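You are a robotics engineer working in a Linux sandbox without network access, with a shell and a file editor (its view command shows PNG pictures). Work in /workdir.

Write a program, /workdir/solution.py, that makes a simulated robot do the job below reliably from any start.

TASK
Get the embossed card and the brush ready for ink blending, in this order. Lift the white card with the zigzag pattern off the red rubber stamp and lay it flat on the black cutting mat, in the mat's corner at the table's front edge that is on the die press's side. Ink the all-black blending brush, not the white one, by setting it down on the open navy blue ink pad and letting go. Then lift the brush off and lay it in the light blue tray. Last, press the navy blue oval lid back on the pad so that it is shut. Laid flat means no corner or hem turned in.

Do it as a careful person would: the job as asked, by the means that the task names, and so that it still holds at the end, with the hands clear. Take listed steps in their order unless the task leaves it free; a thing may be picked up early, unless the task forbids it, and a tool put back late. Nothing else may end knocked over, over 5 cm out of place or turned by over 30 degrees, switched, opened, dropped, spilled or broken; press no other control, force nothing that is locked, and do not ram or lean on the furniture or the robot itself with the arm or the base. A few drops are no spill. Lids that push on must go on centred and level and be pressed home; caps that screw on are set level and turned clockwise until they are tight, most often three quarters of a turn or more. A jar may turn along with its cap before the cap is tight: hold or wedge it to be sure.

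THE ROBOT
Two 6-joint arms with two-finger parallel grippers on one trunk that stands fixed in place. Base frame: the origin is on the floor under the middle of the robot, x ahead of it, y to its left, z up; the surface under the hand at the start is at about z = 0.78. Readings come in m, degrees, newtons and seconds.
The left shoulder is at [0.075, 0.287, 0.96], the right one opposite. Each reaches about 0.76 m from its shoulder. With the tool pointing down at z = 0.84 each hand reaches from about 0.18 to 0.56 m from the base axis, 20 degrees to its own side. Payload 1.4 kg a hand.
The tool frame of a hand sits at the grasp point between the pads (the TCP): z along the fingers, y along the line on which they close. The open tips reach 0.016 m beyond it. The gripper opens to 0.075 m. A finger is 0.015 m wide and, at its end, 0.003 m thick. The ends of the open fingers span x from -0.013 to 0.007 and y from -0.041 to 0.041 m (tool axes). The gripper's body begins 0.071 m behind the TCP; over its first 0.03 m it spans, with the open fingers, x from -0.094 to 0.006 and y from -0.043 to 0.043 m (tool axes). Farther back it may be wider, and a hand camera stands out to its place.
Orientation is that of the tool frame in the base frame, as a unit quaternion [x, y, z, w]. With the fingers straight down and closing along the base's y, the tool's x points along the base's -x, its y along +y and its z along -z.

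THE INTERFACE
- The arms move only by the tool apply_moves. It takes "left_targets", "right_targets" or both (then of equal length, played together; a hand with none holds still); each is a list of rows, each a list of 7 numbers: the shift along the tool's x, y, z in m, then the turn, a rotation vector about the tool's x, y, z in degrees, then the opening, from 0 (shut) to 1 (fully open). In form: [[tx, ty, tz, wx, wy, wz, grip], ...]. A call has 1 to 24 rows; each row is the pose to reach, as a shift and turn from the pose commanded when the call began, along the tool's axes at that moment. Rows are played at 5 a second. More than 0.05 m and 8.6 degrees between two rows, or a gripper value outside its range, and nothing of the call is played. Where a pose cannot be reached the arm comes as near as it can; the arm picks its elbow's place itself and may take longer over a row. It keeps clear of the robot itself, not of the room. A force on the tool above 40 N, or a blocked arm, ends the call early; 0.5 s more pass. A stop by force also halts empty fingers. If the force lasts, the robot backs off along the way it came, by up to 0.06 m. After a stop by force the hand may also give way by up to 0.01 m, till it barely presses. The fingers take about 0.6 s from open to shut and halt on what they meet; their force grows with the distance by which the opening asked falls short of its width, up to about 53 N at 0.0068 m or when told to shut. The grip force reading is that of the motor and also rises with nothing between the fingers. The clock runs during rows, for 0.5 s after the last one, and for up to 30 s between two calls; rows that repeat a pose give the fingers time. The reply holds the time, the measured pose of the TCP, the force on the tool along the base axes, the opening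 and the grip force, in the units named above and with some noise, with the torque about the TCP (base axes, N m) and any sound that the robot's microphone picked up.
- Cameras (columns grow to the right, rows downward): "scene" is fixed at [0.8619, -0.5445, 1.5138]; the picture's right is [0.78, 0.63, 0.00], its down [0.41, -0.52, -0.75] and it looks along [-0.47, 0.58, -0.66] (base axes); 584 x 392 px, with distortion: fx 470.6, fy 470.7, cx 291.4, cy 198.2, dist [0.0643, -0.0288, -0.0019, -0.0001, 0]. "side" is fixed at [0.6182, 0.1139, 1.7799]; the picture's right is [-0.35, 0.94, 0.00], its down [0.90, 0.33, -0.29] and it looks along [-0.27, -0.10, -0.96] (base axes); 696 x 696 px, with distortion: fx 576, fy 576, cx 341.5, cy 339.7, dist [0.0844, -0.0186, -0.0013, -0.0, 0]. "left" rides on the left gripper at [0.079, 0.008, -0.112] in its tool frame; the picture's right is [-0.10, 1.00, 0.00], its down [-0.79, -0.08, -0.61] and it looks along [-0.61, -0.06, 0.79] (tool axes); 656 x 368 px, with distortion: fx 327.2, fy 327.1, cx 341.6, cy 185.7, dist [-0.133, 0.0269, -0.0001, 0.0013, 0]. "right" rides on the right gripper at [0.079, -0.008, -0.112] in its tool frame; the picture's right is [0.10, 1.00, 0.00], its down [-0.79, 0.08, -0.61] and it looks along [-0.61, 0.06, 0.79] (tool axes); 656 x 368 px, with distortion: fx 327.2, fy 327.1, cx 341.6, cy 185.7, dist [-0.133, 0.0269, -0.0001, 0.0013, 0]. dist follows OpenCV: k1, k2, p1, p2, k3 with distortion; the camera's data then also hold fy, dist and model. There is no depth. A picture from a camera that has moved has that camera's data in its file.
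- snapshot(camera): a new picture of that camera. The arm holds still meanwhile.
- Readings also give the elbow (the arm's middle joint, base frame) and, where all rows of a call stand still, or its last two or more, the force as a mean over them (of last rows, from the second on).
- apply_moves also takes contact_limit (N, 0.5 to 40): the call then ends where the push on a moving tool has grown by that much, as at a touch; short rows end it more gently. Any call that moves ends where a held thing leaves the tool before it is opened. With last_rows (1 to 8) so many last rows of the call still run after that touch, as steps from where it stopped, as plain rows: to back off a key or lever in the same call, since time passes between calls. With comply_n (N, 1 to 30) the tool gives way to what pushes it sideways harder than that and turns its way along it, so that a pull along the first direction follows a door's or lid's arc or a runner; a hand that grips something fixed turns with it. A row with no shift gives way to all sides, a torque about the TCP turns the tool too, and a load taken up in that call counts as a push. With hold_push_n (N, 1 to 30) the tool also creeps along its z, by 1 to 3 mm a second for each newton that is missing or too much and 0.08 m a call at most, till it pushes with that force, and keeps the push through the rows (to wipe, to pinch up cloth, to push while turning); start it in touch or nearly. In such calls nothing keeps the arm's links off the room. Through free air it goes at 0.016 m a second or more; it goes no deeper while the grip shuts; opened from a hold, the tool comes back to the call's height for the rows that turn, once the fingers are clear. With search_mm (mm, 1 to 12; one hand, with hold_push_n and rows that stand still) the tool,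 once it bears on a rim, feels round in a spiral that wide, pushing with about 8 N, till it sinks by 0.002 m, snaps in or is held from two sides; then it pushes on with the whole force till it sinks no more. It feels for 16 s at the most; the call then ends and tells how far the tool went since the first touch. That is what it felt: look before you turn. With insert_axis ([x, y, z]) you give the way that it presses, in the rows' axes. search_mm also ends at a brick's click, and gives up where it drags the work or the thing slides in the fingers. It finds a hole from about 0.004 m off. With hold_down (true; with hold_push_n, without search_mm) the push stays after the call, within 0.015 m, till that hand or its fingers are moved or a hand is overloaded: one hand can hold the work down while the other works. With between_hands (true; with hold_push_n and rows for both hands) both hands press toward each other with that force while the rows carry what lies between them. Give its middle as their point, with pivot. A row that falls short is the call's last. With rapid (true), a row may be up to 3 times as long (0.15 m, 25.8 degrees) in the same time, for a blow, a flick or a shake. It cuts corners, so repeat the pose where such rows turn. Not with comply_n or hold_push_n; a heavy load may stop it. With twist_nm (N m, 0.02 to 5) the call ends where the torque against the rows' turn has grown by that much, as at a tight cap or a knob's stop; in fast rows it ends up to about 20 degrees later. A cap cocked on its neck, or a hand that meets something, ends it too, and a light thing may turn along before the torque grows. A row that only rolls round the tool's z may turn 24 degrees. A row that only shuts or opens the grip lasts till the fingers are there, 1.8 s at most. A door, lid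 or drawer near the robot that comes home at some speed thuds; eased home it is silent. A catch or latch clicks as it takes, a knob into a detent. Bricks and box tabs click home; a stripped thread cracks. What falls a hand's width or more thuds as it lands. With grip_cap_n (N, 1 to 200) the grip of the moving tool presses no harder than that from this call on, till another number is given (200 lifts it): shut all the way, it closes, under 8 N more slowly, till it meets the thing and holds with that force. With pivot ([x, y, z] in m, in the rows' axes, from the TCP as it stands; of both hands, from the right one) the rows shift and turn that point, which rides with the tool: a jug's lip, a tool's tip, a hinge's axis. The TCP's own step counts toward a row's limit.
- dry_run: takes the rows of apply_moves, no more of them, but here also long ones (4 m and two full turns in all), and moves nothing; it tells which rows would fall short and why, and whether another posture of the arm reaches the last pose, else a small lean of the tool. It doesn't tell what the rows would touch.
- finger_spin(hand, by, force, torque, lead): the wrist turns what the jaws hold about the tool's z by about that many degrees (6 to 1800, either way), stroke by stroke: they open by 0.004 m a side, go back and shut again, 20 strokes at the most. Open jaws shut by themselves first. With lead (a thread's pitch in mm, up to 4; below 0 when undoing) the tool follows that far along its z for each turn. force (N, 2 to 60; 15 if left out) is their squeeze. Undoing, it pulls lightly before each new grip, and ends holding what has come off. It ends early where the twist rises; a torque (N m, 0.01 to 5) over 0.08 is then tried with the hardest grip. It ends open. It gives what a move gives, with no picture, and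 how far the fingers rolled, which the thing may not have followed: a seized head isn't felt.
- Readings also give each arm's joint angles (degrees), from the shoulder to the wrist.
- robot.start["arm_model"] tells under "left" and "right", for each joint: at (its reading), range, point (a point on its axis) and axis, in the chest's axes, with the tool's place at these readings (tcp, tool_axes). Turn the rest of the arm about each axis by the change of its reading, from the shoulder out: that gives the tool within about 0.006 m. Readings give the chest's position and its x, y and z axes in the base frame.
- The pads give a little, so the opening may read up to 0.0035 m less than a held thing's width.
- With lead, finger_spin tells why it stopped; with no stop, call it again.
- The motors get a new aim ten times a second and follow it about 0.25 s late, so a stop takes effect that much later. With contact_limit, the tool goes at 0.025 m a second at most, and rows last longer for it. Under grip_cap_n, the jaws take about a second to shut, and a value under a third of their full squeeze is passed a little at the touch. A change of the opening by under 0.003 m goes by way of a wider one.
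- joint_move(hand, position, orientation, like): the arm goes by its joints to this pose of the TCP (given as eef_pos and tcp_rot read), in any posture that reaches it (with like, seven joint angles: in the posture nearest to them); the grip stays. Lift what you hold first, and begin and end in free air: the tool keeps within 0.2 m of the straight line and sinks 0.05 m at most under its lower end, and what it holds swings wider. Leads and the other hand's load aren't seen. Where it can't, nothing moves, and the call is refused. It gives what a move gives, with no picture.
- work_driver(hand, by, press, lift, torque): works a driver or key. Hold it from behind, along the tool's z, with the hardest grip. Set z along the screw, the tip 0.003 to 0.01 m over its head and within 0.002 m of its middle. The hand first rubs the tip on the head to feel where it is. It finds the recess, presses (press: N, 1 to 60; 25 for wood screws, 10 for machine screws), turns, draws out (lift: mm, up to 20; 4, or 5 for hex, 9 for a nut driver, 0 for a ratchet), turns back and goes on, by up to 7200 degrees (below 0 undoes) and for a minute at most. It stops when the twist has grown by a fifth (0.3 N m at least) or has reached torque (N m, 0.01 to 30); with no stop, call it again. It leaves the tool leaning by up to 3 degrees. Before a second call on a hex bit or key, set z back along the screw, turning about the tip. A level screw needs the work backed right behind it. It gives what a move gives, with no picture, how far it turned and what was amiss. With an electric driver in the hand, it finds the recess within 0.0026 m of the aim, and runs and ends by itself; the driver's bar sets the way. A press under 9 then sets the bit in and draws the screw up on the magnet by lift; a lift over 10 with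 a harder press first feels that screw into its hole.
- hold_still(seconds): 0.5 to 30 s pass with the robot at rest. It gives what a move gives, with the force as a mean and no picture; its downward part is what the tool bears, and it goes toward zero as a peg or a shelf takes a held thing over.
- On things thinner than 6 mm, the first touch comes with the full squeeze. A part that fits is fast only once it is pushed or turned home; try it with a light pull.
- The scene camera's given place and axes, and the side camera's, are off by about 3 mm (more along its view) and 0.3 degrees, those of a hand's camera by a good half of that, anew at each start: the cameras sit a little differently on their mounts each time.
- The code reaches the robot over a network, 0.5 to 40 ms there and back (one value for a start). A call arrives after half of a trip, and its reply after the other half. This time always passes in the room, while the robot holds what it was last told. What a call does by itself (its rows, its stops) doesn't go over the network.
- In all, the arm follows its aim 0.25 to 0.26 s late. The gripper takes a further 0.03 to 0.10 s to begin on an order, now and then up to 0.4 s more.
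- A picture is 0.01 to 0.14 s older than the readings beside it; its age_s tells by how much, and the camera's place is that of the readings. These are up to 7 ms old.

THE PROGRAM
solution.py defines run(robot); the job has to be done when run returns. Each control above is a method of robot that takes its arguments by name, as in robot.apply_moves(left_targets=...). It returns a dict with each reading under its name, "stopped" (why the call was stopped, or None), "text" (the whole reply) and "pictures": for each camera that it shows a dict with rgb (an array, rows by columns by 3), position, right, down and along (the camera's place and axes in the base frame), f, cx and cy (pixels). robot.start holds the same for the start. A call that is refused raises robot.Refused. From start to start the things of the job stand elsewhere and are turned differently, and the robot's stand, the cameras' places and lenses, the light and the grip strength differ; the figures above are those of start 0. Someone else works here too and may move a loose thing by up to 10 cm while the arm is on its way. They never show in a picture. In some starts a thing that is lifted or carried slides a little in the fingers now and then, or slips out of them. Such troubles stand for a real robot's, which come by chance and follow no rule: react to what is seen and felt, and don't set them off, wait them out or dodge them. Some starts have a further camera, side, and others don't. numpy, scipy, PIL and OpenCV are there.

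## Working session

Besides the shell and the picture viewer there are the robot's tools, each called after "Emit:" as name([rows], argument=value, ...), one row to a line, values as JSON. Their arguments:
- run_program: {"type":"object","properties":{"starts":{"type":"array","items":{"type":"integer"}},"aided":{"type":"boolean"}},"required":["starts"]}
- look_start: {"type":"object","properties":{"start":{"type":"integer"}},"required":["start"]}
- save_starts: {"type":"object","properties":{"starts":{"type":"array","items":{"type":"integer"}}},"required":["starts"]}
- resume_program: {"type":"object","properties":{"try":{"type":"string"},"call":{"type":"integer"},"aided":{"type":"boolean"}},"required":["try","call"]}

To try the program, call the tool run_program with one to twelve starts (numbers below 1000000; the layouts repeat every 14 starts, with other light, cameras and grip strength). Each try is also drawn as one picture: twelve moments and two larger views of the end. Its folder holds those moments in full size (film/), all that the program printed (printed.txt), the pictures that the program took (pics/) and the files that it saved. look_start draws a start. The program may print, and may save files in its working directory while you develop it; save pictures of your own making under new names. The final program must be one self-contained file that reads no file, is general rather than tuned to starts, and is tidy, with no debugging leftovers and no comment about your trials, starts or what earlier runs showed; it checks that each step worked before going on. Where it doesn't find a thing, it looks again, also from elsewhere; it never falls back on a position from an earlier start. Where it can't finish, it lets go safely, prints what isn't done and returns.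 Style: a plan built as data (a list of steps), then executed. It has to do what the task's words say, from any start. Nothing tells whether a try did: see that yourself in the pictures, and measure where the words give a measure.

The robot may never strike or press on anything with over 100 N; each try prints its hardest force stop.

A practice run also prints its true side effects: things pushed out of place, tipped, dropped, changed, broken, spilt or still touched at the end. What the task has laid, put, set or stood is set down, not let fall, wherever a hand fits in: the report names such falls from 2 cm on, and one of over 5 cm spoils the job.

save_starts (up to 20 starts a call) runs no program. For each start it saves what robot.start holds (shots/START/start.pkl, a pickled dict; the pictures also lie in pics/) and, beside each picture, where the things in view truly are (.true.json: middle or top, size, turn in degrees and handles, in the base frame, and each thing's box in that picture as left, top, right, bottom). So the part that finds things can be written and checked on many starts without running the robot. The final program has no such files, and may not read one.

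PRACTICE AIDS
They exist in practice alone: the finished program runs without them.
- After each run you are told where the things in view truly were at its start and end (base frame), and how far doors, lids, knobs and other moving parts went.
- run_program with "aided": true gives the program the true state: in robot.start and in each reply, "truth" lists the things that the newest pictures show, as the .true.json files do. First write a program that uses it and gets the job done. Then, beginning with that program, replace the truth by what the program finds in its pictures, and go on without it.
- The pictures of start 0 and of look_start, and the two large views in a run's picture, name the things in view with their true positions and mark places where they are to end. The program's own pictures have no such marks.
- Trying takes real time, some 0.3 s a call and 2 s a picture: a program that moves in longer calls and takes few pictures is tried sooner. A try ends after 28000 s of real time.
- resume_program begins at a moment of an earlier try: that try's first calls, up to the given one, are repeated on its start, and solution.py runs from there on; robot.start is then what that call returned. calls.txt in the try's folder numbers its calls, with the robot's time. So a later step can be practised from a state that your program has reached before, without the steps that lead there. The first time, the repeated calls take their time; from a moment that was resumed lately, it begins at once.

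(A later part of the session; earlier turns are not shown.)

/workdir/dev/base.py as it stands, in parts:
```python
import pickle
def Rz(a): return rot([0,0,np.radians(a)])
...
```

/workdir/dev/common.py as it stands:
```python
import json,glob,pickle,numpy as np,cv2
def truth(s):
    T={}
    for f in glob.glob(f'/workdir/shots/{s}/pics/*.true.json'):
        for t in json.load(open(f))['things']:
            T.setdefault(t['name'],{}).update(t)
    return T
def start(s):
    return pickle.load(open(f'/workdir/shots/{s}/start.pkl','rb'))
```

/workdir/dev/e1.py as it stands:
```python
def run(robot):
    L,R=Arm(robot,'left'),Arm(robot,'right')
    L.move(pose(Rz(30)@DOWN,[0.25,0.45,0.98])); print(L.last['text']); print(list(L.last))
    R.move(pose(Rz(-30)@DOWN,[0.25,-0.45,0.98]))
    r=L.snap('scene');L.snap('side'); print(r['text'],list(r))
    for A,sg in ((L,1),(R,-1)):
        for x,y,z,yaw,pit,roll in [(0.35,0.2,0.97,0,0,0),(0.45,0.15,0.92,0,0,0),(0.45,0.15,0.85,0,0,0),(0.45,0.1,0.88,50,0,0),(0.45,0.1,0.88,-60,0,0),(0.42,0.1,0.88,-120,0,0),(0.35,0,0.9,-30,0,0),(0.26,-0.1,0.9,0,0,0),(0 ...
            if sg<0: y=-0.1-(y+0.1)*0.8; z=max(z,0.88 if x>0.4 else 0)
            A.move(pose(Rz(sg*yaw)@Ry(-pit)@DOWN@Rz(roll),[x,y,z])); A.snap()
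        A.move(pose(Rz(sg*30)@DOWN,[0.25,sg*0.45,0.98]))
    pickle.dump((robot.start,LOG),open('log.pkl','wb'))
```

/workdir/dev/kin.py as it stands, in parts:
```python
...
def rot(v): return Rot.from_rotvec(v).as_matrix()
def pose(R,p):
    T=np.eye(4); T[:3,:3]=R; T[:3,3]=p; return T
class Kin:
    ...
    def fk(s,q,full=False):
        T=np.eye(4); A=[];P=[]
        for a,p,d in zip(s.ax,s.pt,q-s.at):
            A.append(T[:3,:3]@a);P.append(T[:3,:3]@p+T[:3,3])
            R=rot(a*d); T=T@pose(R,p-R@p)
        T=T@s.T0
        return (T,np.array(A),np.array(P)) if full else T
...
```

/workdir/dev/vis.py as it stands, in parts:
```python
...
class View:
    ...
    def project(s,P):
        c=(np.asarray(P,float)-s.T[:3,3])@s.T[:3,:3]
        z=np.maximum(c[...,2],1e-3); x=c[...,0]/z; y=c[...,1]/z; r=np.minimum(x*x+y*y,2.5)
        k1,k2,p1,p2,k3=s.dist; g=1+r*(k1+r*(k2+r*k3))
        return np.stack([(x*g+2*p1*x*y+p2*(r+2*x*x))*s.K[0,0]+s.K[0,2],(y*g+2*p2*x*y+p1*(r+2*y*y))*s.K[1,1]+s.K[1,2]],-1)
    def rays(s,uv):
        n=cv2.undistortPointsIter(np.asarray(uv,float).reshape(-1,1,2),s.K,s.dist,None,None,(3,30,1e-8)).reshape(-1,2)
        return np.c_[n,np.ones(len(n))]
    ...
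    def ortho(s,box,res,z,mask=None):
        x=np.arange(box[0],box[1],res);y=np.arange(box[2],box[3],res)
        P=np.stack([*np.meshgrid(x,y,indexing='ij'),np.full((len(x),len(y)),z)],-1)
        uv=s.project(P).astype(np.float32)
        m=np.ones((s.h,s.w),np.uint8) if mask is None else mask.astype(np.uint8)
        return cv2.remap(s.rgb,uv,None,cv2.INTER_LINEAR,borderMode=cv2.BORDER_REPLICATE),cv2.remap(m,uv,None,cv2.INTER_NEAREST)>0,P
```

View /workdir/dev/t.png

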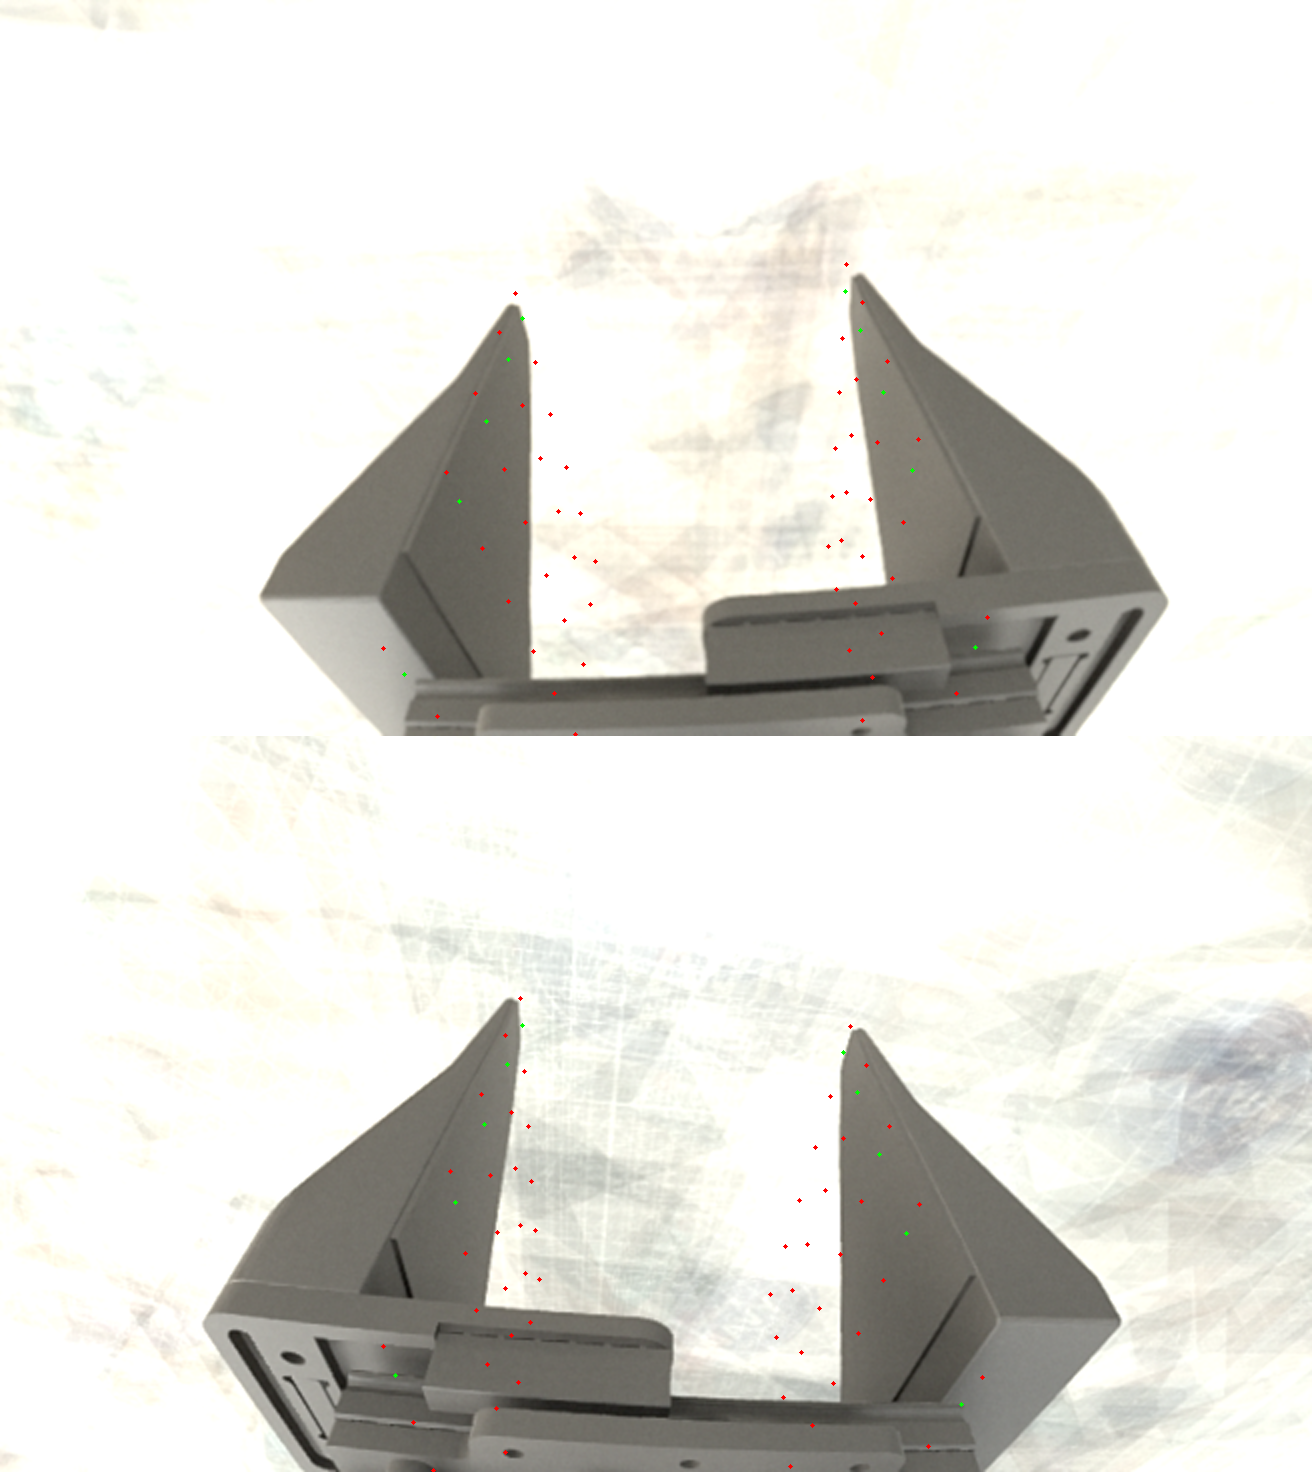

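```bash
cd /workdir/dev; cat > reg.py <<'EOF'
from vis import *
from scipy import ndimage as ndi
TABLE=0.78
def readT(l,side): return pose(Rot.from_quat(l[side+'_tcp_rot']).as_matrix(),l[side+'_eef_pos'])
def readq(l,side): return np.radians(np.array(l[side+'_joint angles'])[J])
def box(x,y,z): return np.array([[a,b,c] for a in x for b in y for c in z],float)
def hand_parts(w):
    parts=[box((-.094,.006),(-.046,.046),(-.062,-.10)),box((-.08,.005),(-.04,w/2+.022),(-.056,-.07)),box((-.08,.005),(.04,-w/2-.022),(-.056,-.07))]
    for s in (-1,1):
        parts.append(np.vstack([box((-.005,.005),(s*w/2,s*(w/2+.003)),(.016,)),box((-.075,.005),(s*w/2,s*(w/2+.023)),(-.048,-.07))]))
    return parts
def robot_mask(v,l,kins,own=None,mount=None):
    m=np.zeros((v.h,v.w),np.uint8)
    for side,k in kins.items():
        if side==own:
            u=View(v.p,mount)
            for P in hand_parts(l[side+'_width']):
                P=P.copy(); P[:,2]=np.maximum(P[:,2],-0.09)
                cv2.fillConvexPoly(m,cv2.convexHull(u.project(P).astype(np.int32)),1)
            continue
        T,A,P=k.fk(readq(l,side),True)
        tp=lambda p:T[:3,:3]@np.array(p)+T[:3,3]
        segs=[(P[0]-[0,0,.05],P[1],.07),(P[1],P[2],.065),(P[2],P[3],.075),(P[3],P[4],.06),(P[3],tp([-.044,0,-.08]),.055),(tp([-.044,-.03,-.06]),tp([-.044,.03,-.06]),.06),(tp([-.03,-.04,-.04]),tp([0,-.04,0]),.025),(tp([-.03,.04,-.04]),tp([0,.04,0]),.025),(tp([-.03,0,-.13]),tp([.085,0,-.12]),.025)]
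        for a,b,r in segs:
            for t in np.linspace(0,1,10):
                p=a+(b-a)*t; c=(p-v.T[:3,3])@v.T[:3,:3]
                if c[2]>0.03 and np.hypot(c[0],c[1])<1.55*c[2]:
                    u=v.project(p); cv2.circle(m,(int(u[0]),int(u[1])),int(r*v.K[0,0]/c[2]),1,-1)
    return cv2.dilate(m,np.ones((13,13) if own else (3,3),np.uint8))==0
BOX=(0.17,0.95,-0.7,0.85)
def feat(v,mask,res,s1,s2,far=None):
    im,ok,P=v.ortho(BOX,0.0015,TABLE+0.002,mask)
    if far: ok&=np.linalg.norm(P-v.T[:3,3],axis=-1)<far*(v.T[2,3]-TABLE)
    g=np.log(im.astype(np.float32).mean(2)+25); w=ok.astype(np.float32)
    k=res/0.0015
    if k>1:
        g=cv2.resize(g*w,None,fx=1/k,fy=1/k,interpolation=cv2.INTER_AREA);w=cv2.resize(w,None,fx=1/k,fy=1/k,interpolation=cv2.INTER_AREA); g/=np.maximum(w,1e-3)
    b=lambda a,s:cv2.GaussianBlur(a*w,(0,0),s/res)/np.maximum(cv2.GaussianBlur(w,(0,0),s/res),1e-3)
    f=b(g,s1)-b(g,s2); f/=np.sqrt(b(f*f,2*s2)+0.04**2)
    ok=ndi.distance_transform_edt(w>0.9)>1.5*s1/res
    return f,ok,np.array([BOX[0],BOX[2]])+(res-0.0015)/2
LEVELS=[(0.006,0.009,0.03),(0.003,0.005,0.015),(0.0015,0.002,0.006)]
def register(v,mask,refs,tcp,search=True):
    T0=v.T.copy(); x=np.zeros(6); rng=np.random.default_rng(0)
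    def at(x):
        R=rot(x[3:]); return pose(R,tcp+x[:3]-R@tcp)@T0
    for li,(res,s1,s2) in enumerate(LEVELS):
        v.T=at(x)
        f,ok,o=feat(v,mask,res,s1,s2,3.0); F,OK,_=refs[li]
        ij=np.argwhere(ok); P=np.c_[o+ij*res,np.full(len(ij),TABLE+.002)]
        wt=np.linalg.norm(P-v.T[:3,3],axis=1)**-2
        sel=rng.choice(len(ij),min(len(ij),(2500,6000,20000)[li]),replace=False,p=wt/wt.sum()); a=f[tuple(ij[sel].T)]; d=(P[sel]-v.T[:3,3])@v.T[:3,:3]
        S=np.dstack([F,*np.gradient(F,res),OK]).astype(np.float32)
        def hit(x):
            T=at(x); r=d@T[:3,:3].T; return (T[:3,3]+r*((TABLE+.002-T[2,3])/r[:,2])[:,None])[:,:2]
        def look(p): return cv2.remap(S,((p-o)/res)[None,:,::-1].astype(np.float32),None,cv2.INTER_LINEAR)[0]
        def score(x):
            s=look(hit(x)); w=s[:,3]>.99; return (a*s[:,0])[w].sum()/np.sqrt((a[w]**2).sum()*(s[w,0]**2).sum()+1)
        if li==0 and search:
            g=np.radians(np.arange(-8,8.1,2)); x=max((np.r_[0,0,0,i,j,k] for i in g for j in g for k in g),key=score)
        pri=1/np.array([.01]*3+[.1]*3)**2
        for it in range(25):
            p=hit(x); s=look(p); w=(s[:,3]>.99)*1.0; r=a-s[:,0]; w/=1+(r/0.7)**2
            Jm=np.stack([((hit(x+e)-p)*s[:,1:3]).sum(1)/1e-4 for e in np.eye(6)*1e-4],1)
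            H=Jm.T@(Jm*w[:,None])*0.05; dx=np.linalg.solve(H+np.diag(pri),Jm.T@(w*r)*0.05-pri*x); x=x+1.5*dx
            if np.abs(dx).max()<2e-5:break
    v.T=at(x)
    return x,H,score(x)
def mkrefs(vs):
    refs=[]
    for lv in LEVELS:
        Fs=[feat(v,m,*lv) for v,m in vs]; W=sum(f[1]*1.0 for f in Fs)
        refs.append((sum(f[0]*f[1] for f in Fs)/np.maximum(W,1),W>0,None))
    return refs
EOF
cat > t1.py <<'EOF'
from common import *; from reg import *
import sys,time
np.set_printoptions(suppress=True,linewidth=200)
st,L=pickle.load(open(sys.argv[1]+'/log.pkl','rb'))
kins={s:Kin(st,s) for s in('left','right')}
cam=sys.argv[2]
l,r=[(l,r) for s,l,r in L if cam in r['pictures']][0]
l=dict(l); l['right_joint angles']=L[2][1]['right_joint angles']
v=View(r['pictures'][cam]); refs=mkrefs([(v,robot_mask(v,l,kins))])
out=[]
for side,l,r in L[2:]:
    v=View(r['pictures'][side]); T=readT(l,side); t=time.time()
    x,H,sc=register(v,robot_mask(v,l,kins,side,np.linalg.inv(T)@v.T),refs,T[:3,3])
    sd=np.sqrt(np.diag(np.linalg.inv(H+1e-3*np.eye(6))))
    print(side[0],np.degrees(readq(l,side)).round(0),(x[:3]*1000).round(1),np.degrees(x[3:]).round(1),'tool',np.degrees(x[3:]@T[:3,:3]).round(1),round(sc,2),(sd[:3].max()*1000).round(1),np.degrees(sd[3:].max()).round(2),round(time.time()-t,1))
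    out.append((side,readq(l,side),T,x,H,sc))
pickle.dump((st,out),open(sys.argv[1]+f'/reg_{cam}.pkl','wb'))
EOF
python3 t1.py ../runs/002_start0 side
```

```text
l [17. 16. 88. 75. 90. 16.] [-2.5 -2.1 -0.2] [-0.6 -1.4  4.9] tool [ 0.6 -1.4 -4.9] 0.59 0.7 0.13 0.3
l [19. 44. 56. 79. 90. 18.] [-3.4 -2.3 -0.8] [-0.5 -1.3  5. ] tool [ 0.5 -1.3 -5. ] 0.71 0.6 0.13 0.3
l [19. 46. 69. 65. 90. 18.] [ 3.7 -8.6  7.5] [2.9 5.1 6.4] tool [-3.   5.  -6.4] 0.45 0.7 0.19 0.4
l [22. 44. 68. 68. 90. 72.] [ 1.5 -2.4  0.4] [-0.3 -0.3  5.1] tool [ 0.4  0.1 -5.1] 0.76 0.7 0.22 0.4
l [ 30.  51.  55.  74.  90. -29.] [-5.  -2.2 -1.3] [ 0.3 -0.3  5. ] tool [-0.3  0.1 -5. ] 0.72 0.5 0.15 0.4
l [ 35.  35.  82.  63.  90. -85.] [-8.   1.9 -5.1] [-0.7 -2.5  4.9] tool [-2.5  0.6 -4.9] 0.65 0.7 0.24 0.4
l [44. 45. 60. 75. 90. 14.] [-6.3 -3.  -2.6] [-0.5 -0.8  4.9] tool [-0.  -1.  -4.9] 0.59 0.7 0.11 0.4
l [58. 47. 56. 76. 90. 58.] [-6.5 -4.5 -4.5] [-0.6 -0.9  4.9] tool [ 0.6 -1.  -4.9] 0.47 1.0 0.18 0.4
l [59. 49. 66. 63. 90. 59.] [ -9.   -7.9 -14.6] [-0.4 -4.2  5.7] tool [ 0.3 -4.3 -5.6] 0.55 0.7 0.18 0.4
l [42. 60. 47. 73. 90. 42.] [-5.4 -5.4 -1.8] [-0.5 -0.8  4.8] tool [ 0.4 -0.8 -4.8] 0.59 0.6 0.16 0.3
l [ 34.  20. 115.  45.  90.  20.] [-8.1 -1.4 -7.2] [-2.9  0.6  5.3] tool [ 3.  -0.1 -5.2] 0.3 0.9 0.21 0.4
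l [23. 38. 59. 64. 97. 22.] [-5.7 -5.6  0.8] [-2.2 -1.1  4.2] tool [ 0.6 -1.1 -4.7] 0.69 0.4 0.07 0.4
l [21. 58. 35. 52. 96.  9.] [-6.9 -4.1  0.7] [-3.1 -0.7  3.5] tool [ 0.4 -1.2 -4.5] 0.64 0.7 0.13 0.4
l [23. 63. 41. 32. 99. 10.] [-9.9 -2.   1.3] [-3.2  1.3  3.5] tool [-0.1  0.6 -4.9] 0.6 0.8 0.26 0.3
l [ 29.  46.  81.   6. 104. -67.] [-5.6  3.1 -4.4] [-5.2  0.3  2.8] tool [-0.4 -1.3 -5.7] 0.67 0.4 0.11 0.4
l [ 24.  46.  75.  11. 101.   9.] [-12.8  -2.8   1.9] [-3.3  1.   2. ] tool [ 0.7  0.4 -3.9] 0.65 0.8 0.26 0.4
l [20. 41. 90.  0. 97. 86.] [-2.3 -3.8  3. ] [-2.4  0.3  2.9] tool [-0.  -0.6 -3.7] 0.73 0.6 0.11 0.4
l [20. 34. 67. 70. 93. 20.] [-3.8 -2.9  0.2] [-1.3 -1.1  4.9] tool [ 0.5 -1.1 -5.1] 0.69 0.6 0.1 0.4
r [-6. 14. 91. 75. 90. -6.] [-1.9 -1.4 -0.2] [0.9 0.4 1.6] tool [-0.9  0.4 -1.6] 0.72 0.8 0.15 0.4
r [-0. 37. 68. 74. 90. -0.] [-1.1 -2.6  0.4] [0.7 0.7 1.6] tool [-0.7  0.7 -1.6] 0.74 0.6 0.15 0.4
r [-0. 38. 74. 66. 90. -0.] [-0.6 -1.2  2.6] [0.4 1.8 1.5] tool [-0.5  1.8 -1.5] 0.74 0.6 0.17 0.3
r [ 1. 36. 81. 64. 90. 51.] [-3.5 -3.2 -0.5] [0.2 0.7 1.6] tool [ 0.4  0.6 -1.6] 0.62 0.7 0.21 0.3
r [ 10.  36.  80.  64.  90. -49.] [-1.5 -1.5 -2.1] [0.3 0.8 1.6] tool [-0.8  0.2 -1.6] 0.7 0.4 0.11 0.5
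r [  13.   20.  104.   56.   90. -107.] [-3.1 -0.1 -3.5] [0.4 0.8 1.7] tool [-0.5 -0.7 -1.7] 0.56 0.6 0.18 0.3
r [23. 21. 98. 61. 90. -7.] [-1.2 -4.1  0. ] [-0.1  0.7  1.7] tool [-0.3  0.7 -1.7] 0.72 0.7 0.13 0.3
r [ 39.  13. 108.  59.  90.  39.] [-6.1 -7.2 -3.6] [-0.6 -0.4  2.3] tool [ 0.6 -0.4 -2.3] 0.58 0.9 0.16 0.4
r [ 39.  18. 118.  44.  90.  39.] [ -5.7  -9.2 -10.8] [-0.7 -2.   2.2] tool [ 0.7 -1.9 -2.2] 0.57 0.7 0.2 0.4
r [22. 34. 92. 54. 90. 22.] [-1.5 -2.9  0. ] [-0.3  0.8  1.8] tool [ 0.3  0.8 -1.8] 0.6 0.7 0.17 0.3
r [  6.  10. 128.  43.  90.  -8.] [-4.9  4.8  1. ] [-1.7  1.9  1.3] tool [ 1.2  2.2 -1.3] 0.35 0.6 0.18 0.4
r [ 4. 28. 76. 56. 91.  3.] [-3.4 -0.8 -1.1] [-0.2  0.9  2.1] tool [-0.6  0.9 -2. ] 0.73 0.5 0.08 0.4
r [ 4. 45. 59. 41. 86. -5.] [-3.  -1.6 -3.5] [-0.8  0.9  1.9] tool [-0.6  1.  -1.9] 0.76 0.6 0.13 0.4
r [ 6. 48. 67. 20. 87. -3.] [-2.6 -5.3 -3.8] [-1.2  0.8  1.8] tool [-0.6  1.  -2. ] 0.85 0.7 0.19 0.4
r [-1. 36. 98. -3. 82. 73.] [-5.1 -1.5 -5.9] [-1.3  0.8  1.6] tool [ 0.9  0.7 -1.9] 0.88 0.4 0.1 0.3
r [ 5. 36. 91.  4. 86. -3.] [-3.1 -4.3 -4. ] [-1.2  0.9  1.5] tool [-0.5  1.1 -1.8] 0.84 0.7 0.21 0.4
r [ 10.  34. 101.  -4.  90. -80.] [-2.6 -1.4 -4.8] [-1.5  1.   1.5] tool [-1.3 -0.  -2. ] 0.72 0.5 0.09 0.3
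r [ 0. 28. 78. 66. 90. -0.] [-2.7 -1.  -0.8] [0.2 0.8 2. ] tool [-0.6  0.8 -2. ] 0.7 0.6 0.12 0.3
```

```bash
cd /workdir/dev; cat > t2.py <<'EOF'
from common import *; from reg import *
import sys
from scipy.optimize import least_squares
np.set_printoptions(suppress=True,linewidth=200)
st,out=pickle.load(open(sys.argv[1],'rb'))
kins={s:Kin(st,s) for s in('left','right')}
def pred(p,side,q):
    k=kins[side]; o=p[:6] if side=='left' else p[6:12]
    T=k.fk(q);U=pose(rot([0,0,p[14]]),[p[12],p[13],p[15]])@k.fk(q+o)
    return np.r_[U[:3,3]-T[:3,3],Rot.from_matrix(U[:3,:3]@T[:3,:3].T).as_rotvec()]
S=np.array([.001]*3+[.003]*3)
def res(p): return np.r_[np.concatenate([(pred(p,s,q)-x)/S for s,q,T,x,H,sc in out if sc>.55]),p[:12]/.05,p[12:14]/.007,p[14]/.005,p[15]/.002]
p=least_squares(res,np.zeros(16),loss='soft_l1').x
p=least_squares(res,p,loss='cauchy').x
print('L',np.degrees(p[:6]).round(2),'R',np.degrees(p[6:12]).round(2),'map',(p[12:14]*1000).round(1),np.degrees(p[14]).round(2),(p[15]*1000).round(1))
R=np.array([(x-pred(p,s,q))*np.r_[[1000]*3,[57.3]*3] for s,q,T,x,H,sc in out])
print('median abs',np.median(np.abs(R),0).round(2))
if len(sys.argv)>2:
    for r,o in zip(R,out): print(o[0][0],r.round(1),round(o[-1],2))
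EOF
python3 t2.py ../runs/002_start0/reg_side.pkl v | head -20; python3 t1.py ../runs/002_start0 scene >/dev/null;  python3 t2.py ../runs/002_start0/reg_scene.pkl
sed -i "s/^import pickle/import pickle,builtins\n_OUT=open('out.txt','w')\ndef print(*a):\n    builtins.print(*a,file=_OUT,flush=True)/" base.py; cat kin.py base.py e1.py > ../solution.py
```

```text
L [ 0.51  0.13 -0.02 -0.58 -0.33  4.66] R [-0.99 -0.15  0.74  0.31 -0.49 -2.03] map [-2.6 -0.7] 0.77 0.5
median abs [1.25 1.09 1.   0.17 0.55 0.17]
l [ 1.3  1.8  0.  -0.1 -1.1 -0. ] 0.59
l [ 0.4  1.1 -0.3  0.  -1.   0.1] 0.71
l [ 7.7 -5.2  8.   3.4  5.3  1.5] 0.45
l [ 2.6 -0.3  0.6  0.2  0.   0.2] 0.76
l [ 2.2 -0.1 -0.5  0.8 -0.   0.1] 0.72
l [-0.4  0.8 -4.6 -0.2 -2.3  0. ] 0.65
l [-0.4  1.1 -2.1  0.1 -0.8 -0. ] 0.59
l [-2.3  0.6 -4.3 -0.1 -1.1 -0. ] 0.47
l [ -4.7  -2.9 -14.4   0.3  -4.3   0.8] 0.55
l [-1.5 -1.2 -1.4  0.1 -0.7 -0.1] 0.59
l [-2.9  3.1 -6.9 -2.4  0.8  0.3] 0.3
l [-1.9 -2.2  0.7 -0.1 -0.8 -0.3] 0.69
l [-2.4 -1.4  0.2 -0.  -0.8 -0.4] 0.64
l [-5.3  0.4  0.6  0.4  1.   0.2] 0.6
l [ 1.2  2.6 -2.4 -1.3 -0.  -0.3] 0.67
l [-8.  -0.2  1.   0.6  0.7 -1.1] 0.65
l [ 0.1 -4.1 -1.   1.4  0.1 -0.2] 0.73
l [-0.1  0.6  0.3 -0.1 -0.8  0.1] 0.69
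L [ 0.04  0.44  0.02 -0.79 -0.25  4.18] R [-0.82 -0.3   1.32 -0.19 -0.53 -1.55] map [-3.2 -0.4] 0.5 4.5
median abs [1.13 1.54 1.82 0.49 0.57 0.38]
```

Emit:
run_program(starts=[1,3,4], aided=true)

```text
start 1: the program ran to its end; ended at 97 s after 78 calls; force stops 0; side effects: none; picture: runs/003_start1/film.png
truly, at the start (base frame, m): zigzag card middle [0.742, 0.069, 0.789], its own corners [[0.654, 0.069, 0.789], [0.72, -0.016, 0.788], [0.831, 0.07, 0.789], [0.764, 0.155, 0.789]], 100% lying open; near left corner of the cutting mat top [0.555, 0.105, 0.782], turned -90.0 degrees; blending brush middle [0.245, 0.132, 0.792], turned -43.0 degrees; ink pad middle [0.401, -0.035, 0.787], turned 96.0 degrees; powder tray top [0.332, -0.323, 0.783], turned -167.0 degrees; ink pad lid middle [0.26, -0.1, 0.786], turned -90.0 degrees; powder tray middle [0.332, -0.323, 0.791], turned -167.0 degrees; heat tool switch middle [0.517, -0.178, 0.838], slid to 0.0 (shut 0.0, open 0.01); heat tool middle [0.546, -0.122, 0.808], turned 62.0 degrees; heat tool stand middle [0.543, -0.129, 0.793], turned to -0.0 degrees (shut 0.0, open 80.0); clear press plate middle [0.485, 0.318, 0.781], turned -88.0 degrees; opal powder jar middle [0.675, -0.218, 0.799], turned -152.0 degrees
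truly, at the end (base frame, m): zigzag card middle [0.742, 0.069, 0.789], its own corners [[0.654, 0.069, 0.789], [0.72, -0.016, 0.788], [0.831, 0.07, 0.789], [0.764, 0.155, 0.789]], 100% lying open; near left corner of the cutting mat top [0.555, 0.105, 0.782], turned -90.0 degrees; blending brush middle [0.245, 0.132, 0.792], turned -43.0 degrees; ink pad middle [0.401, -0.035, 0.787], turned 96.0 degrees; powder tray top [0.332, -0.323, 0.783], turned -167.0 degrees; powder tray middle [0.332, -0.323, 0.791], turned -167.0 degrees; heatproof tile middle [0.508, -0.505, 0.783], turned -90.0 degrees; clear press plate middle [0.485, 0.318, 0.781], turned -88.0 degrees; card offcut middle [0.54, 0.448, 0.78], its own corners [[0.491, 0.448, 0.78], [0.497, 0.425, 0.78], [0.589, 0.448, 0.78], [0.583, 0.471, 0.78]], 100% lying open; ink pad lid middle [0.26, -0.1, 0.786], turned -90.0 degrees; heat tool cord middle [0.495, -0.691, 0.785]; heat tool switch middle [0.517, -0.178, 0.838], slid to 0.0 (shut 0.0, open 0.01); press bed middle [0.605, 0.62, 0.825], slid to 0.0 (shut 0.0, open 0.27); blending brush middle [0.629, -0.548, 0.792], turned -94.0 degrees
truly, parts that move: heat tool switch slides from 0 (shut) to 10 (open) mm: 0 at the start, 0 to 0 on the way, 0 at the end; heat tool stand turns from 0 (shut) to 80 (open) degrees: -0 at the start, -0 to -0 on the way, -0 at the end; press bed slides from 0 (shut) to 270 (open) mm: 0 at the start, 0 to 0 on the way, 0 at the end

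start 3: the program ran to its end; ended at 99 s after 78 calls; force stops 0; side effects: none; picture: runs/003_start3/film.png
truly, at the start (base frame, m): zigzag card middle [0.742, 0.069, 0.789], its own corners [[0.654, 0.069, 0.789], [0.72, -0.016, 0.788], [0.831, 0.07, 0.789], [0.764, 0.155, 0.789]], 100% lying open; near left corner of the cutting mat top [0.555, 0.105, 0.782], turned -90.0 degrees; blending brush middle [0.289, 0.082, 0.792], turned 49.0 degrees; ink pad middle [0.385, -0.067, 0.787], turned -98.0 degrees; powder tray top [0.29, -0.309, 0.783], turned 79.0 degrees; ink pad lid middle [0.26, -0.1, 0.786], turned -90.0 degrees; powder tray middle [0.29, -0.309, 0.791], turned 79.0 degrees; heat tool switch middle [0.517, -0.178, 0.838], slid to 0.0 (shut 0.0, open 0.01); heat tool middle [0.546, -0.122, 0.808], turned 62.0 degrees; heat tool stand middle [0.543, -0.129, 0.793], turned to -0.0 degrees (shut 0.0, open 80.0); clear press plate middle [0.485, 0.318, 0.781], turned -88.0 degrees; opal powder jar middle [0.675, -0.218, 0.799], turned -152.0 degrees; heatproof tile middle [0.508, -0.505, 0.783], turned -90.0 degrees
truly, at the end (base frame, m): zigzag card middle [0.742, 0.069, 0.789], its own corners [[0.654, 0.069, 0.789], [0.72, -0.016, 0.788], [0.831, 0.07, 0.789], [0.764, 0.155, 0.789]], 100% lying open; near left corner of the cutting mat top [0.555, 0.105, 0.782], turned -90.0 degrees; blending brush middle [0.289, 0.082, 0.792], turned 49.0 degrees; ink pad middle [0.385, -0.067, 0.787], turned -98.0 degrees; powder tray top [0.29, -0.309, 0.783], turned 79.0 degrees; powder tray middle [0.29, -0.309, 0.791], turned 79.0 degrees; heatproof tile middle [0.508, -0.505, 0.783], turned -90.0 degrees; clear press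 plate middle [0.485, 0.318, 0.781], turned -88.0 degrees; card offcut middle [0.54, 0.448, 0.78], its own corners [[0.491, 0.448, 0.78], [0.497, 0.425, 0.78], [0.589, 0.448, 0.78], [0.583, 0.471, 0.78]], 100% lying open; ink pad lid middle [0.26, -0.1, 0.786], turned -90.0 degrees; heat tool switch middle [0.517, -0.178, 0.838], slid to 0.0 (shut 0.0, open 0.01); heat tool cord middle [0.495, -0.691, 0.785]; press bed middle [0.605, 0.62, 0.825], slid to 0.0 (shut 0.0, open 0.27); blending brush middle [0.629, -0.548, 0.792], turned -94.0 degrees
truly, parts that move: heat tool switch slides from 0 (shut) to 10 (open) mm: 0 at the start, 0 to 0 on the way, 0 at the end; heat tool stand turns from 0 (shut) to 80 (open) degrees: -0 at the start, -0 to -0 on the way, -0 at the end; press bed slides from 0 (shut) to 270 (open) mm: 0 at the start, 0 to 0 on the way, 0 at the end

start 4: the program ran to its end; ended at 96 s after 78 calls; force stops 0; side effects: none; picture: runs/003_start4/film.png
truly, at the start (base frame, m): zigzag card middle [0.742, 0.069, 0.789], its own corners [[0.654, 0.069, 0.789], [0.72, -0.016, 0.788], [0.831, 0.07, 0.789], [0.764, 0.155, 0.789]], 100% lying open; near left corner of the cutting mat top [0.555, 0.105, 0.782], turned -90.0 degrees; blending brush middle [0.377, 0.118, 0.792], turned -15.0 degrees; ink pad middle [0.379, -0.069, 0.787], turned -16.0 degrees; powder tray top [0.302, -0.375, 0.783], turned 159.0 degrees; ink pad lid middle [0.26, -0.1, 0.786], turned -90.0 degrees; heat tool switch middle [0.517, -0.178, 0.838], slid to 0.0 (shut 0.0, open 0.01); powder tray middle [0.302, -0.375, 0.791], turned 159.0 degrees; heat tool middle [0.546, -0.122, 0.808], turned 62.0 degrees; heat tool stand middle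 [0.543, -0.129, 0.793], turned to -0.0 degrees (shut 0.0, open 80.0); clear press plate middle [0.485, 0.318, 0.781], turned -88.0 degrees; opal powder jar middle [0.675, -0.218, 0.799], turned -152.0 degrees; heatproof tile middle [0.508, -0.505, 0.783], turned -90.0 degrees
truly, at the end (base frame, m): zigzag card middle [0.742, 0.069, 0.789], its own corners [[0.654, 0.069, 0.789], [0.72, -0.016, 0.788], [0.831, 0.07, 0.789], [0.764, 0.155, 0.789]], 100% lying open; near left corner of the cutting mat top [0.555, 0.105, 0.782], turned -90.0 degrees; blending brush middle [0.377, 0.118, 0.792], turned -15.0 degrees; ink pad middle [0.379, -0.069, 0.787], turned -16.0 degrees; powder tray top [0.302, -0.375, 0.783], turned 159.0 degrees; powder tray middle [0.302, -0.375, 0.791], turned 159.0 degrees; heatproof tile middle [0.508, -0.505, 0.783], turned -90.0 degrees; clear press plate middle [0.485, 0.318, 0.781], turned -88.0 degrees; card offcut middle [0.54, 0.448, 0.78], its own corners [[0.491, 0.448, 0.78], [0.497, 0.425, 0.78], [0.589, 0.448, 0.78], [0.583, 0.471, 0.78]], 100% lying open; ink pad lid middle [0.26, -0.1, 0.786], turned -90.0 degrees; heat tool switch middle [0.517, -0.178, 0.838], slid to 0.0 (shut 0.0, open 0.01); heat tool cord middle [0.495, -0.691, 0.785]; press bed middle [0.605, 0.62, 0.825], slid to 0.0 (shut 0.0, open 0.27); blending brush middle [0.629, -0.548, 0.792], turned -94.0 degrees
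truly, parts that move: heat tool switch slides from 0 (shut) to 10 (open) mm: 0 at the start, 0 to 0 on the way, 0 at the end; heat tool stand turns from 0 (shut) to 80 (open) degrees: -0 at the start, -0 to -0 on the way, -0 at the end; press bed slides from 0 (shut) to 270 (open) mm: 0 at the start, 0 to 0 on the way, 0 at the end
```

```bash
cd /workdir/dev; for s in 1 3 4; do python3 t1.py ../runs/003_start$s side >/dev/null;  python3 t2.py ../runs/003_start$s/reg_side.pkl; done; python3 -c "
from common import *; from reg import *
st,L=pickle.load(open('../runs/003_start4/log.pkl','rb')); _,out=pickle.load(open('../runs/003_start4/reg_side.pkl','rb'))
ims=[]
for i in (11,14):
    side,l,r=L[2+i]; v=View(r['pictures'][side]); _,q,T,x,H,sc=out[i]; R=rot(x[3:]); v.T=pose(R,T[:3,3]+x[:3]-R@T[:3,3])@v.T
    ims.append(v.ortho((0.44,0.86,-0.1,0.25),0.0005,0.782)[0][::-1,::-1])
cv2.imwrite('t.png',np.hstack(ims)[...,::-1])
"
```

```text
L [-1.79  1.23 -1.22  5.7   0.24  1.79] R [ 1.18  0.58 -0.43  1.47 -0.58  2.35] map [ 8.8 -1.2] -1.57 -0.6
median abs [1.05 1.23 1.46 0.16 0.47 0.15]
L [ 2.25  0.65 -1.19 -0.76 -0.43 -1.54] R [-2.76 -0.81  2.01  2.17 -0.11  3.38] map [ 7. -1.] 2.69 -0.7
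median abs [1.24 1.05 1.23 0.13 0.55 0.13]
L [ 2.85  0.38 -0.53  0.1   2.96  2.44] R [-1.1  -0.04  1.47  2.64  1.95  1.97] map [4.2 0.5] 1.79 0.5
median abs [1.73 0.91 1.18 0.32 0.45 0.12]
```

View /workdir/dev/t.png

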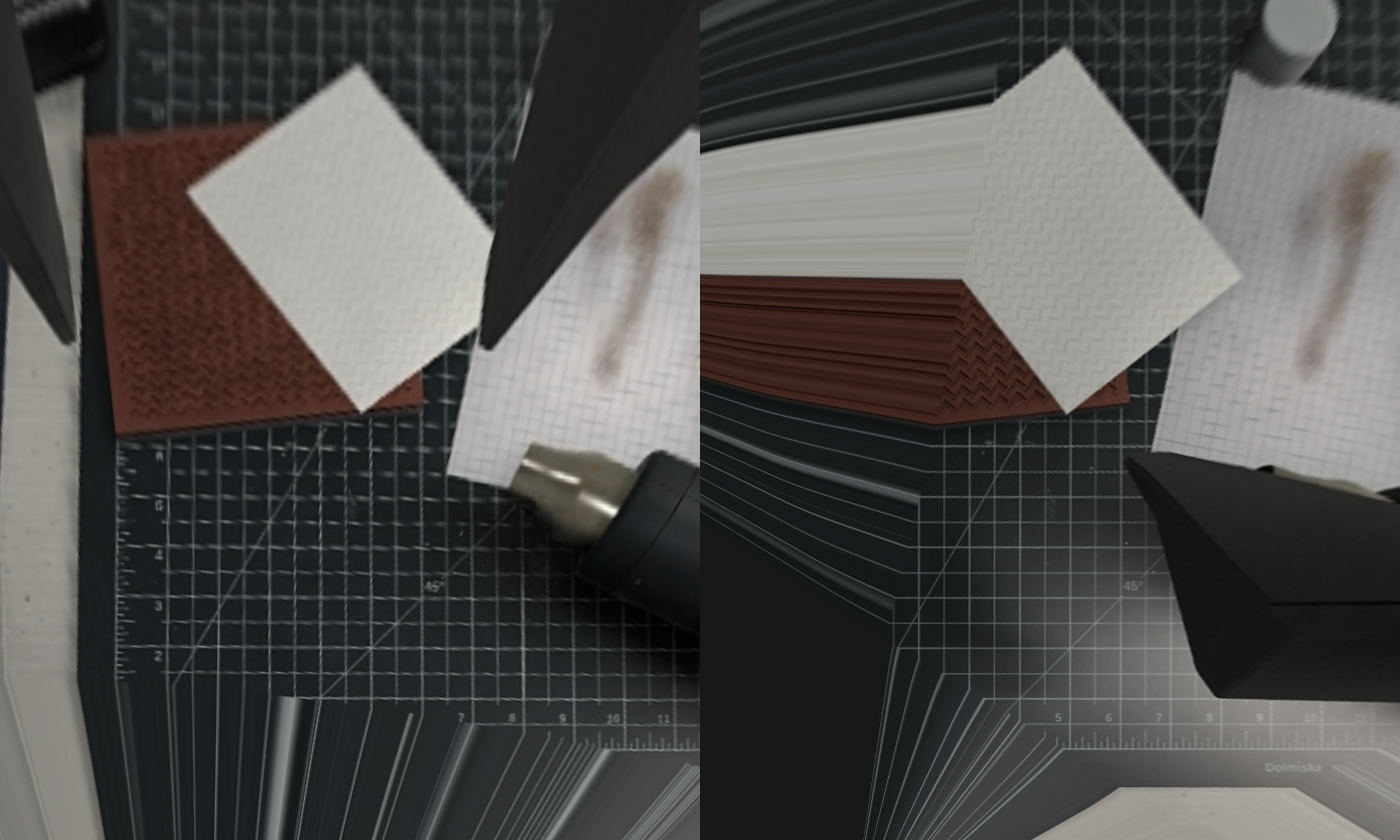

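```bash
cd /workdir/dev; cat > grid.py <<'EOF'
from reg import *
PITCH=0.0127; MAT=TABLE+0.002
def ridges(v,mask):
    g=v.rgb.astype(np.float32).mean(2)
    d=lambda a,b:ndi.gaussian_filter(g,1.1,order=(a,b))
    gx,gy,xx,xy,yy=d(0,1),d(1,0),d(0,2),d(1,1),d(2,0)
    root=np.hypot((xx-yy)/2,xy); lo=(xx+yy)/2-root; hi=(xx+yy)/2+root
    a=0.5*np.arctan2(2*xy,xx-yy); nx,ny=-np.sin(a),np.cos(a)
    t=-(gx*nx+gy*ny)/np.minimum(lo,-1e-6)
    back=cv2.morphologyEx(d(0,0),cv2.MORPH_OPEN,np.ones((9,9),np.uint8))
    ok=mask&(lo<-1.5)&(np.abs(hi)<-0.5*lo)&(np.abs(t)<0.6)&(-lo>0.025*back)
    ok[:3]=ok[-3:]=False; ok[:,:3]=ok[:,-3:]=False
    r,c=np.nonzero(ok); uv=np.c_[c+(t*nx)[ok],r+(t*ny)[ok]]
    return v.rays(uv),v.rays(uv+np.c_[np.cos(a[ok]),np.sin(a[ok])])
def hit(T,d,z):
    r=d@T[:3,:3].T; return (T[:3,3]+r*((z-T[2,3])/np.minimum(r[:,2],-1e-3))[:,None])[:,:2]
def gridfit(v,mask,dbg=False):
    """camera pose in a frame whose axes run along the grid"""
    A,B=ridges(v,mask); T=v.T.copy()
    p=hit(T,A,MAT); rng=np.hypot(np.linalg.norm(p-T[:2,3],axis=1),T[2,3]-MAT); px=rng**2/(T[2,3]-MAT)/v.K[0,0]
    k=px<0.0028
    if k.sum()<300: return None
    A,B,p,px=A[k],B[k],p[k],px[k]
    e=hit(T,B,MAT)-p; ang=np.arctan2(e[:,1],e[:,0]); z4=np.exp(4j*ang)
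    best=None
    seeds=p[::max(1,len(p)//60)]
    vote=[abs((z4*px**.5)[np.linalg.norm(p-c,axis=1)<0.03].sum()) for c in seeds]
    for c in seeds[np.argsort(vote)[::-1][:4]]:
        dist=np.linalg.norm(p-c,axis=1); near=dist<0.03
        yaw=np.angle(z4[near].sum())/4
        fam=(np.abs(np.cos(ang-yaw))>np.sqrt(.5)).astype(int)
        lin=np.zeros(len(p))
        for f in (0,1):
            s=near&(fam==f)
            ks=np.array([[m*np.cos(a),m*np.sin(a)] for a in yaw+f*np.pi/2+np.radians(np.arange(-8,9,2)) for m in np.linspace(.8,1.25,16)])
            S=np.exp(2j*np.pi/PITCH*((p[s]-c)@ks.T)).sum(0); i=np.abs(S).argmax()
            lin[fam==f]=((p-c)@ks[i]-np.angle(S[i])*PITCH/2/np.pi)[fam==f]
        G=pose(rot([0,0,-yaw]),[0,0,0])@pose(np.eye(3),[-c[0],-c[1],0])@T; G0=G.copy(); x=np.zeros(6); I=np.arange(len(p))
        def at(x): return pose(rot(x[3:])@G0[:3,:3],G0[:3,3]+x[:3])
        co=lambda x:hit(at(x),A,MAT)[I,fam]
        pri=1/np.array([.05,.05,.02,.1,.1,.1])**2
        for rad in (.03,.03,.04,.05,.06,.08,.1,.12,.15,.2,.3,.5,.5,.5):
            goal=np.round(lin/PITCH)*PITCH
            w=(dist<rad)*(np.cos(4*(ang-yaw))>0.4)/(1+((lin-goal)/0.0008)**2)**2/px**2
            for _ in range(2):
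                c0=co(x); Jm=np.stack([(co(x+e)-c0)/1e-5 for e in np.eye(6)*1e-5],1)
                H=Jm.T@(Jm*w[:,None]); x=x+np.linalg.solve(H+np.diag(pri),Jm.T@(w*(goal-c0))-pri*x)
            lin=co(x)
        q=np.cos(2*np.pi*lin/PITCH); sc=min(q[fam==0].mean(),q[fam==1].mean())
        if best is None or sc>best[0]: best=(sc,at(x),H,len(p))
    return best
EOF
cat > t3.py <<'EOF'
from common import *; from grid import *
import sys,time
np.set_printoptions(suppress=True,linewidth=200)
st,L=pickle.load(open(sys.argv[1]+'/log.pkl','rb'))
kins={s:Kin(st,s) for s in('left','right')}
_,reg=pickle.load(open(sys.argv[1]+'/reg_side.pkl','rb'))
out=[]
for (side,l,r),rg in zip(L[2:],reg):
    v=View(r['pictures'][side]); T=readT(l,side); t=time.time(); M=np.linalg.inv(T)@v.T
    b=gridfit(v,robot_mask(v,l,kins,side,M))
    if b is None: print('none'); continue
    sc,G,H,n=b
    yaw=Rot.from_matrix(G[:3,:3]@v.T[:3,:3].T).as_rotvec()[2]; G=pose(rot([0,0,-np.round(yaw/(np.pi/2))*np.pi/2]),[0,0,0])@G
    U=G@np.linalg.inv(M); x=np.r_[U[:3,3]-T[:3,3],Rot.from_matrix(U[:3,:3]@T[:3,:3].T).as_rotvec()]
    x[:2]+=[0.706,-0.102]; x[:2]-=np.round((x[:2]-rg[3][:2])/PITCH)*PITCH
    sd=np.sqrt(np.diag(np.linalg.inv(H+1e-3*np.eye(6))))
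    print(side[0],np.degrees(readq(l,side)).round(0),(x[:3]*1000).round(1),np.degrees(x[3:]).round(2),round(sc,2),n,(sd[2]*1000).round(1),np.degrees(sd[3:].max()).round(2),round(time.time()-t,1))
    out.append((side,readq(l,side),T,x,sd,sc,M))
pickle.dump((st,out),open(sys.argv[1]+f'/grid.pkl','wb'))
EOF
python3 t3.py ../runs/003_start1; for r in 002_start0 003_start3 003_start4; do python3 t3.py ../runs/$r >/dev/null; done
```

```text
l [17. 16. 88. 76. 90. 17.] [-0.8  5.5  2. ] [1.92 3.5  2.16] 0.56 1611 1.0 0.2 0.1
l [19. 45. 55. 80. 90. 19.] [0.5 6.7 1.1] [2.1  3.66 2.1 ] 0.6 4414 0.4 0.09 0.1
l [19. 46. 68. 65. 90. 19.] [0.4 6.8 1.7] [2.2  3.87 2.17] 0.54 4212 0.3 0.08 0.1
l [21. 43. 68. 68. 90. 71.] [ 2.2  9.1 -1.7] [2.48 3.94 2.12] 0.66 5827 0.2 0.05 0.1
l [ 30.  51.  55.  75.  90. -30.] [ 0.6 10.1  0. ] [3.03 3.44 2.09] 0.51 5517 0.3 0.07 0.1
l [ 35.  34.  83.  63.  90. -85.] [-11.8   0.6  -1.4] [3.26 3.22 2.12] 0.72 4262 0.2 0.06 0.1
l [44. 45. 60. 75. 90. 14.] [ 5.  14.1 -0.1] [3.91 2.33 1.99] 0.49 3470 0.3 0.06 0.1
l [58. 48. 54. 78. 90. 58.] [-5.7 16.3  4.1] [ 0.03 -2.5  37.06] 0.12 1572 0.6 0.26 0.1
l [58. 50. 66. 63. 90. 59.] [-1.7 18.5 12. ] [  1.71  -7.43 -25.68] 0.05 1687 0.7 0.19 0.1
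l [42. 60. 46. 74. 90. 42.] [ 0.2 15.6 -2. ] [3.17 1.39 1.17] 0.25 1606 1.0 0.25 0.1
l [ 34.  20. 115.  46.  90.  20.] [  -1.5    4.5 -168.6] [  0.01  -0.   -43.77] 1.0 628 1.2 1334.88 0.1
l [23. 39. 58. 64. 97. 22.] [-1.6  5.6 -4.9] [1.76 4.11 1.77] 0.58 7255 0.3 0.07 0.2
l [21. 57. 38. 50. 97.  9.] [ -5.6   6.1 -15.7] [1.21 5.21 1.61] 0.33 3551 0.5 0.17 0.1
l [23. 64. 39. 32. 99.  9.] [ -5.8   4.  -11.4] [-0.88 -8.96 33.89] 0.02 2929 0.6 0.24 0.1
l [ 29.  46.  81.   6. 104. -67.] [  2.7   7.9 -18.2] [1.18 4.4  1.58] 0.74 6576 0.1 0.05 0.2
l [ 24.  45.  74.  11. 101.   9.] [-9.3 -3.1  3.7] [ 1.13 -3.82 36.93] 0.01 2709 0.8 0.34 0.1
l [19. 41. 89.  1. 97. 86.] [  3.9   4.4 -18.2] [0.51 4.93 1.33] 0.72 5409 0.2 0.06 0.1
l [20. 34. 67. 70. 93. 20.] [-0.5  7.2 -1.1] [1.88 4.   2.24] 0.63 4507 0.5 0.1 0.1
r [-7. 13. 91. 75. 90. -7.] [-2.8  1.8 -1. ] [ 0.7   0.71 -2.91] 0.59 3519 0.6 0.1 0.1
r [-0. 37. 69. 74. 90. -0.] [-0.7 -0.2 -0.8] [ 0.58  1.08 -2.79] 0.53 6479 0.3 0.06 0.2
r [-0. 38. 75. 66. 90. -0.] [-1.1 -0.5 -0.7] [ 0.58  1.19 -2.81] 0.52 5739 0.3 0.06 0.1
r [ 1. 36. 81. 64. 90. 51.] [ 0.4 -1.4 -1.4] [ 0.38  1.24 -2.8 ] 0.37 5147 0.2 0.06 0.1
r [ 10.  36.  81.  64.  90. -49.] [-2.4 -3.  -1.6] [ 0.28  1.48 -2.84] 0.58 8121 0.1 0.04 0.2
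r [  13.   21.  104.   56.   90. -106.] [-2.3 -4.5 -2. ] [ 0.2   1.56 -2.86] 0.39 4551 0.2 0.08 0.1
r [23. 21. 98. 61. 90. -7.] [-1.5 -3.  -0.5] [-0.2   1.31 -2.75] 0.38 5031 0.2 0.05 0.1
r [ 39.  13. 108.  59.  90.  39.] [ -5.7 -11.5 -27.4] [  7.48   3.08 -15.28] 0.06 1833 0.4 0.21 0.1
r [ 39.  19. 118.  43.  90.  39.] [-6.3 -9.  -9.1] [ -2.46   5.82 -20.41] 0.07 2007 0.4 0.11 0.1
r [22. 34. 92. 53. 90. 22.] [-2.3 -0.4 -2.2] [-0.52  0.24 -2.88] 0.26 3529 0.3 0.1 0.1
r [  6.  10. 128.  43.  90.  -8.] [   3.1   -3.7 -170.5] [ -0.     0.   -15.39] 1.0 1965 0.1 1664.44 0.1
r [ 4. 28. 76. 56. 91.  3.] [-2.   0.6 -3.1] [ 1.28  1.55 -2.19] 0.7 7341 0.2 0.04 0.2
r [ 4. 45. 60. 41. 87. -5.] [-1.9 -0.2 -5.2] [ 1.65  1.98 -1.89] 0.65 3524 0.3 0.06 0.1
r [ 6. 49. 66. 20. 87. -3.] [-0.8 -2.7 -6.5] [ 1.88  2.17 -1.64] 0.58 2728 0.5 0.11 0.1
r [-1. 36. 98. -3. 82. 73.] [ 1.1  0.1 -6.7] [ 2.09  2.24 -1.28] 0.78 6771 0.1 0.04 0.2
r [ 5. 36. 91.  4. 86. -3.] [-0.7 -2.1 -7.3] [ 2.04  2.15 -1.55] 0.67 2114 0.4 0.14 0.1
r [ 10.  34. 101.  -4.  90. -79.] [  0.1  -4.2 -10.1] [ 2.02  2.25 -1.38] 0.7 5396 0.1 0.06 0.1
r [ 0. 27. 78. 66. 90. -0.] [-2.1  1.5 -1.9] [ 0.83  1.45 -2.34] 0.57 6988 0.3 0.05 0.2
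```

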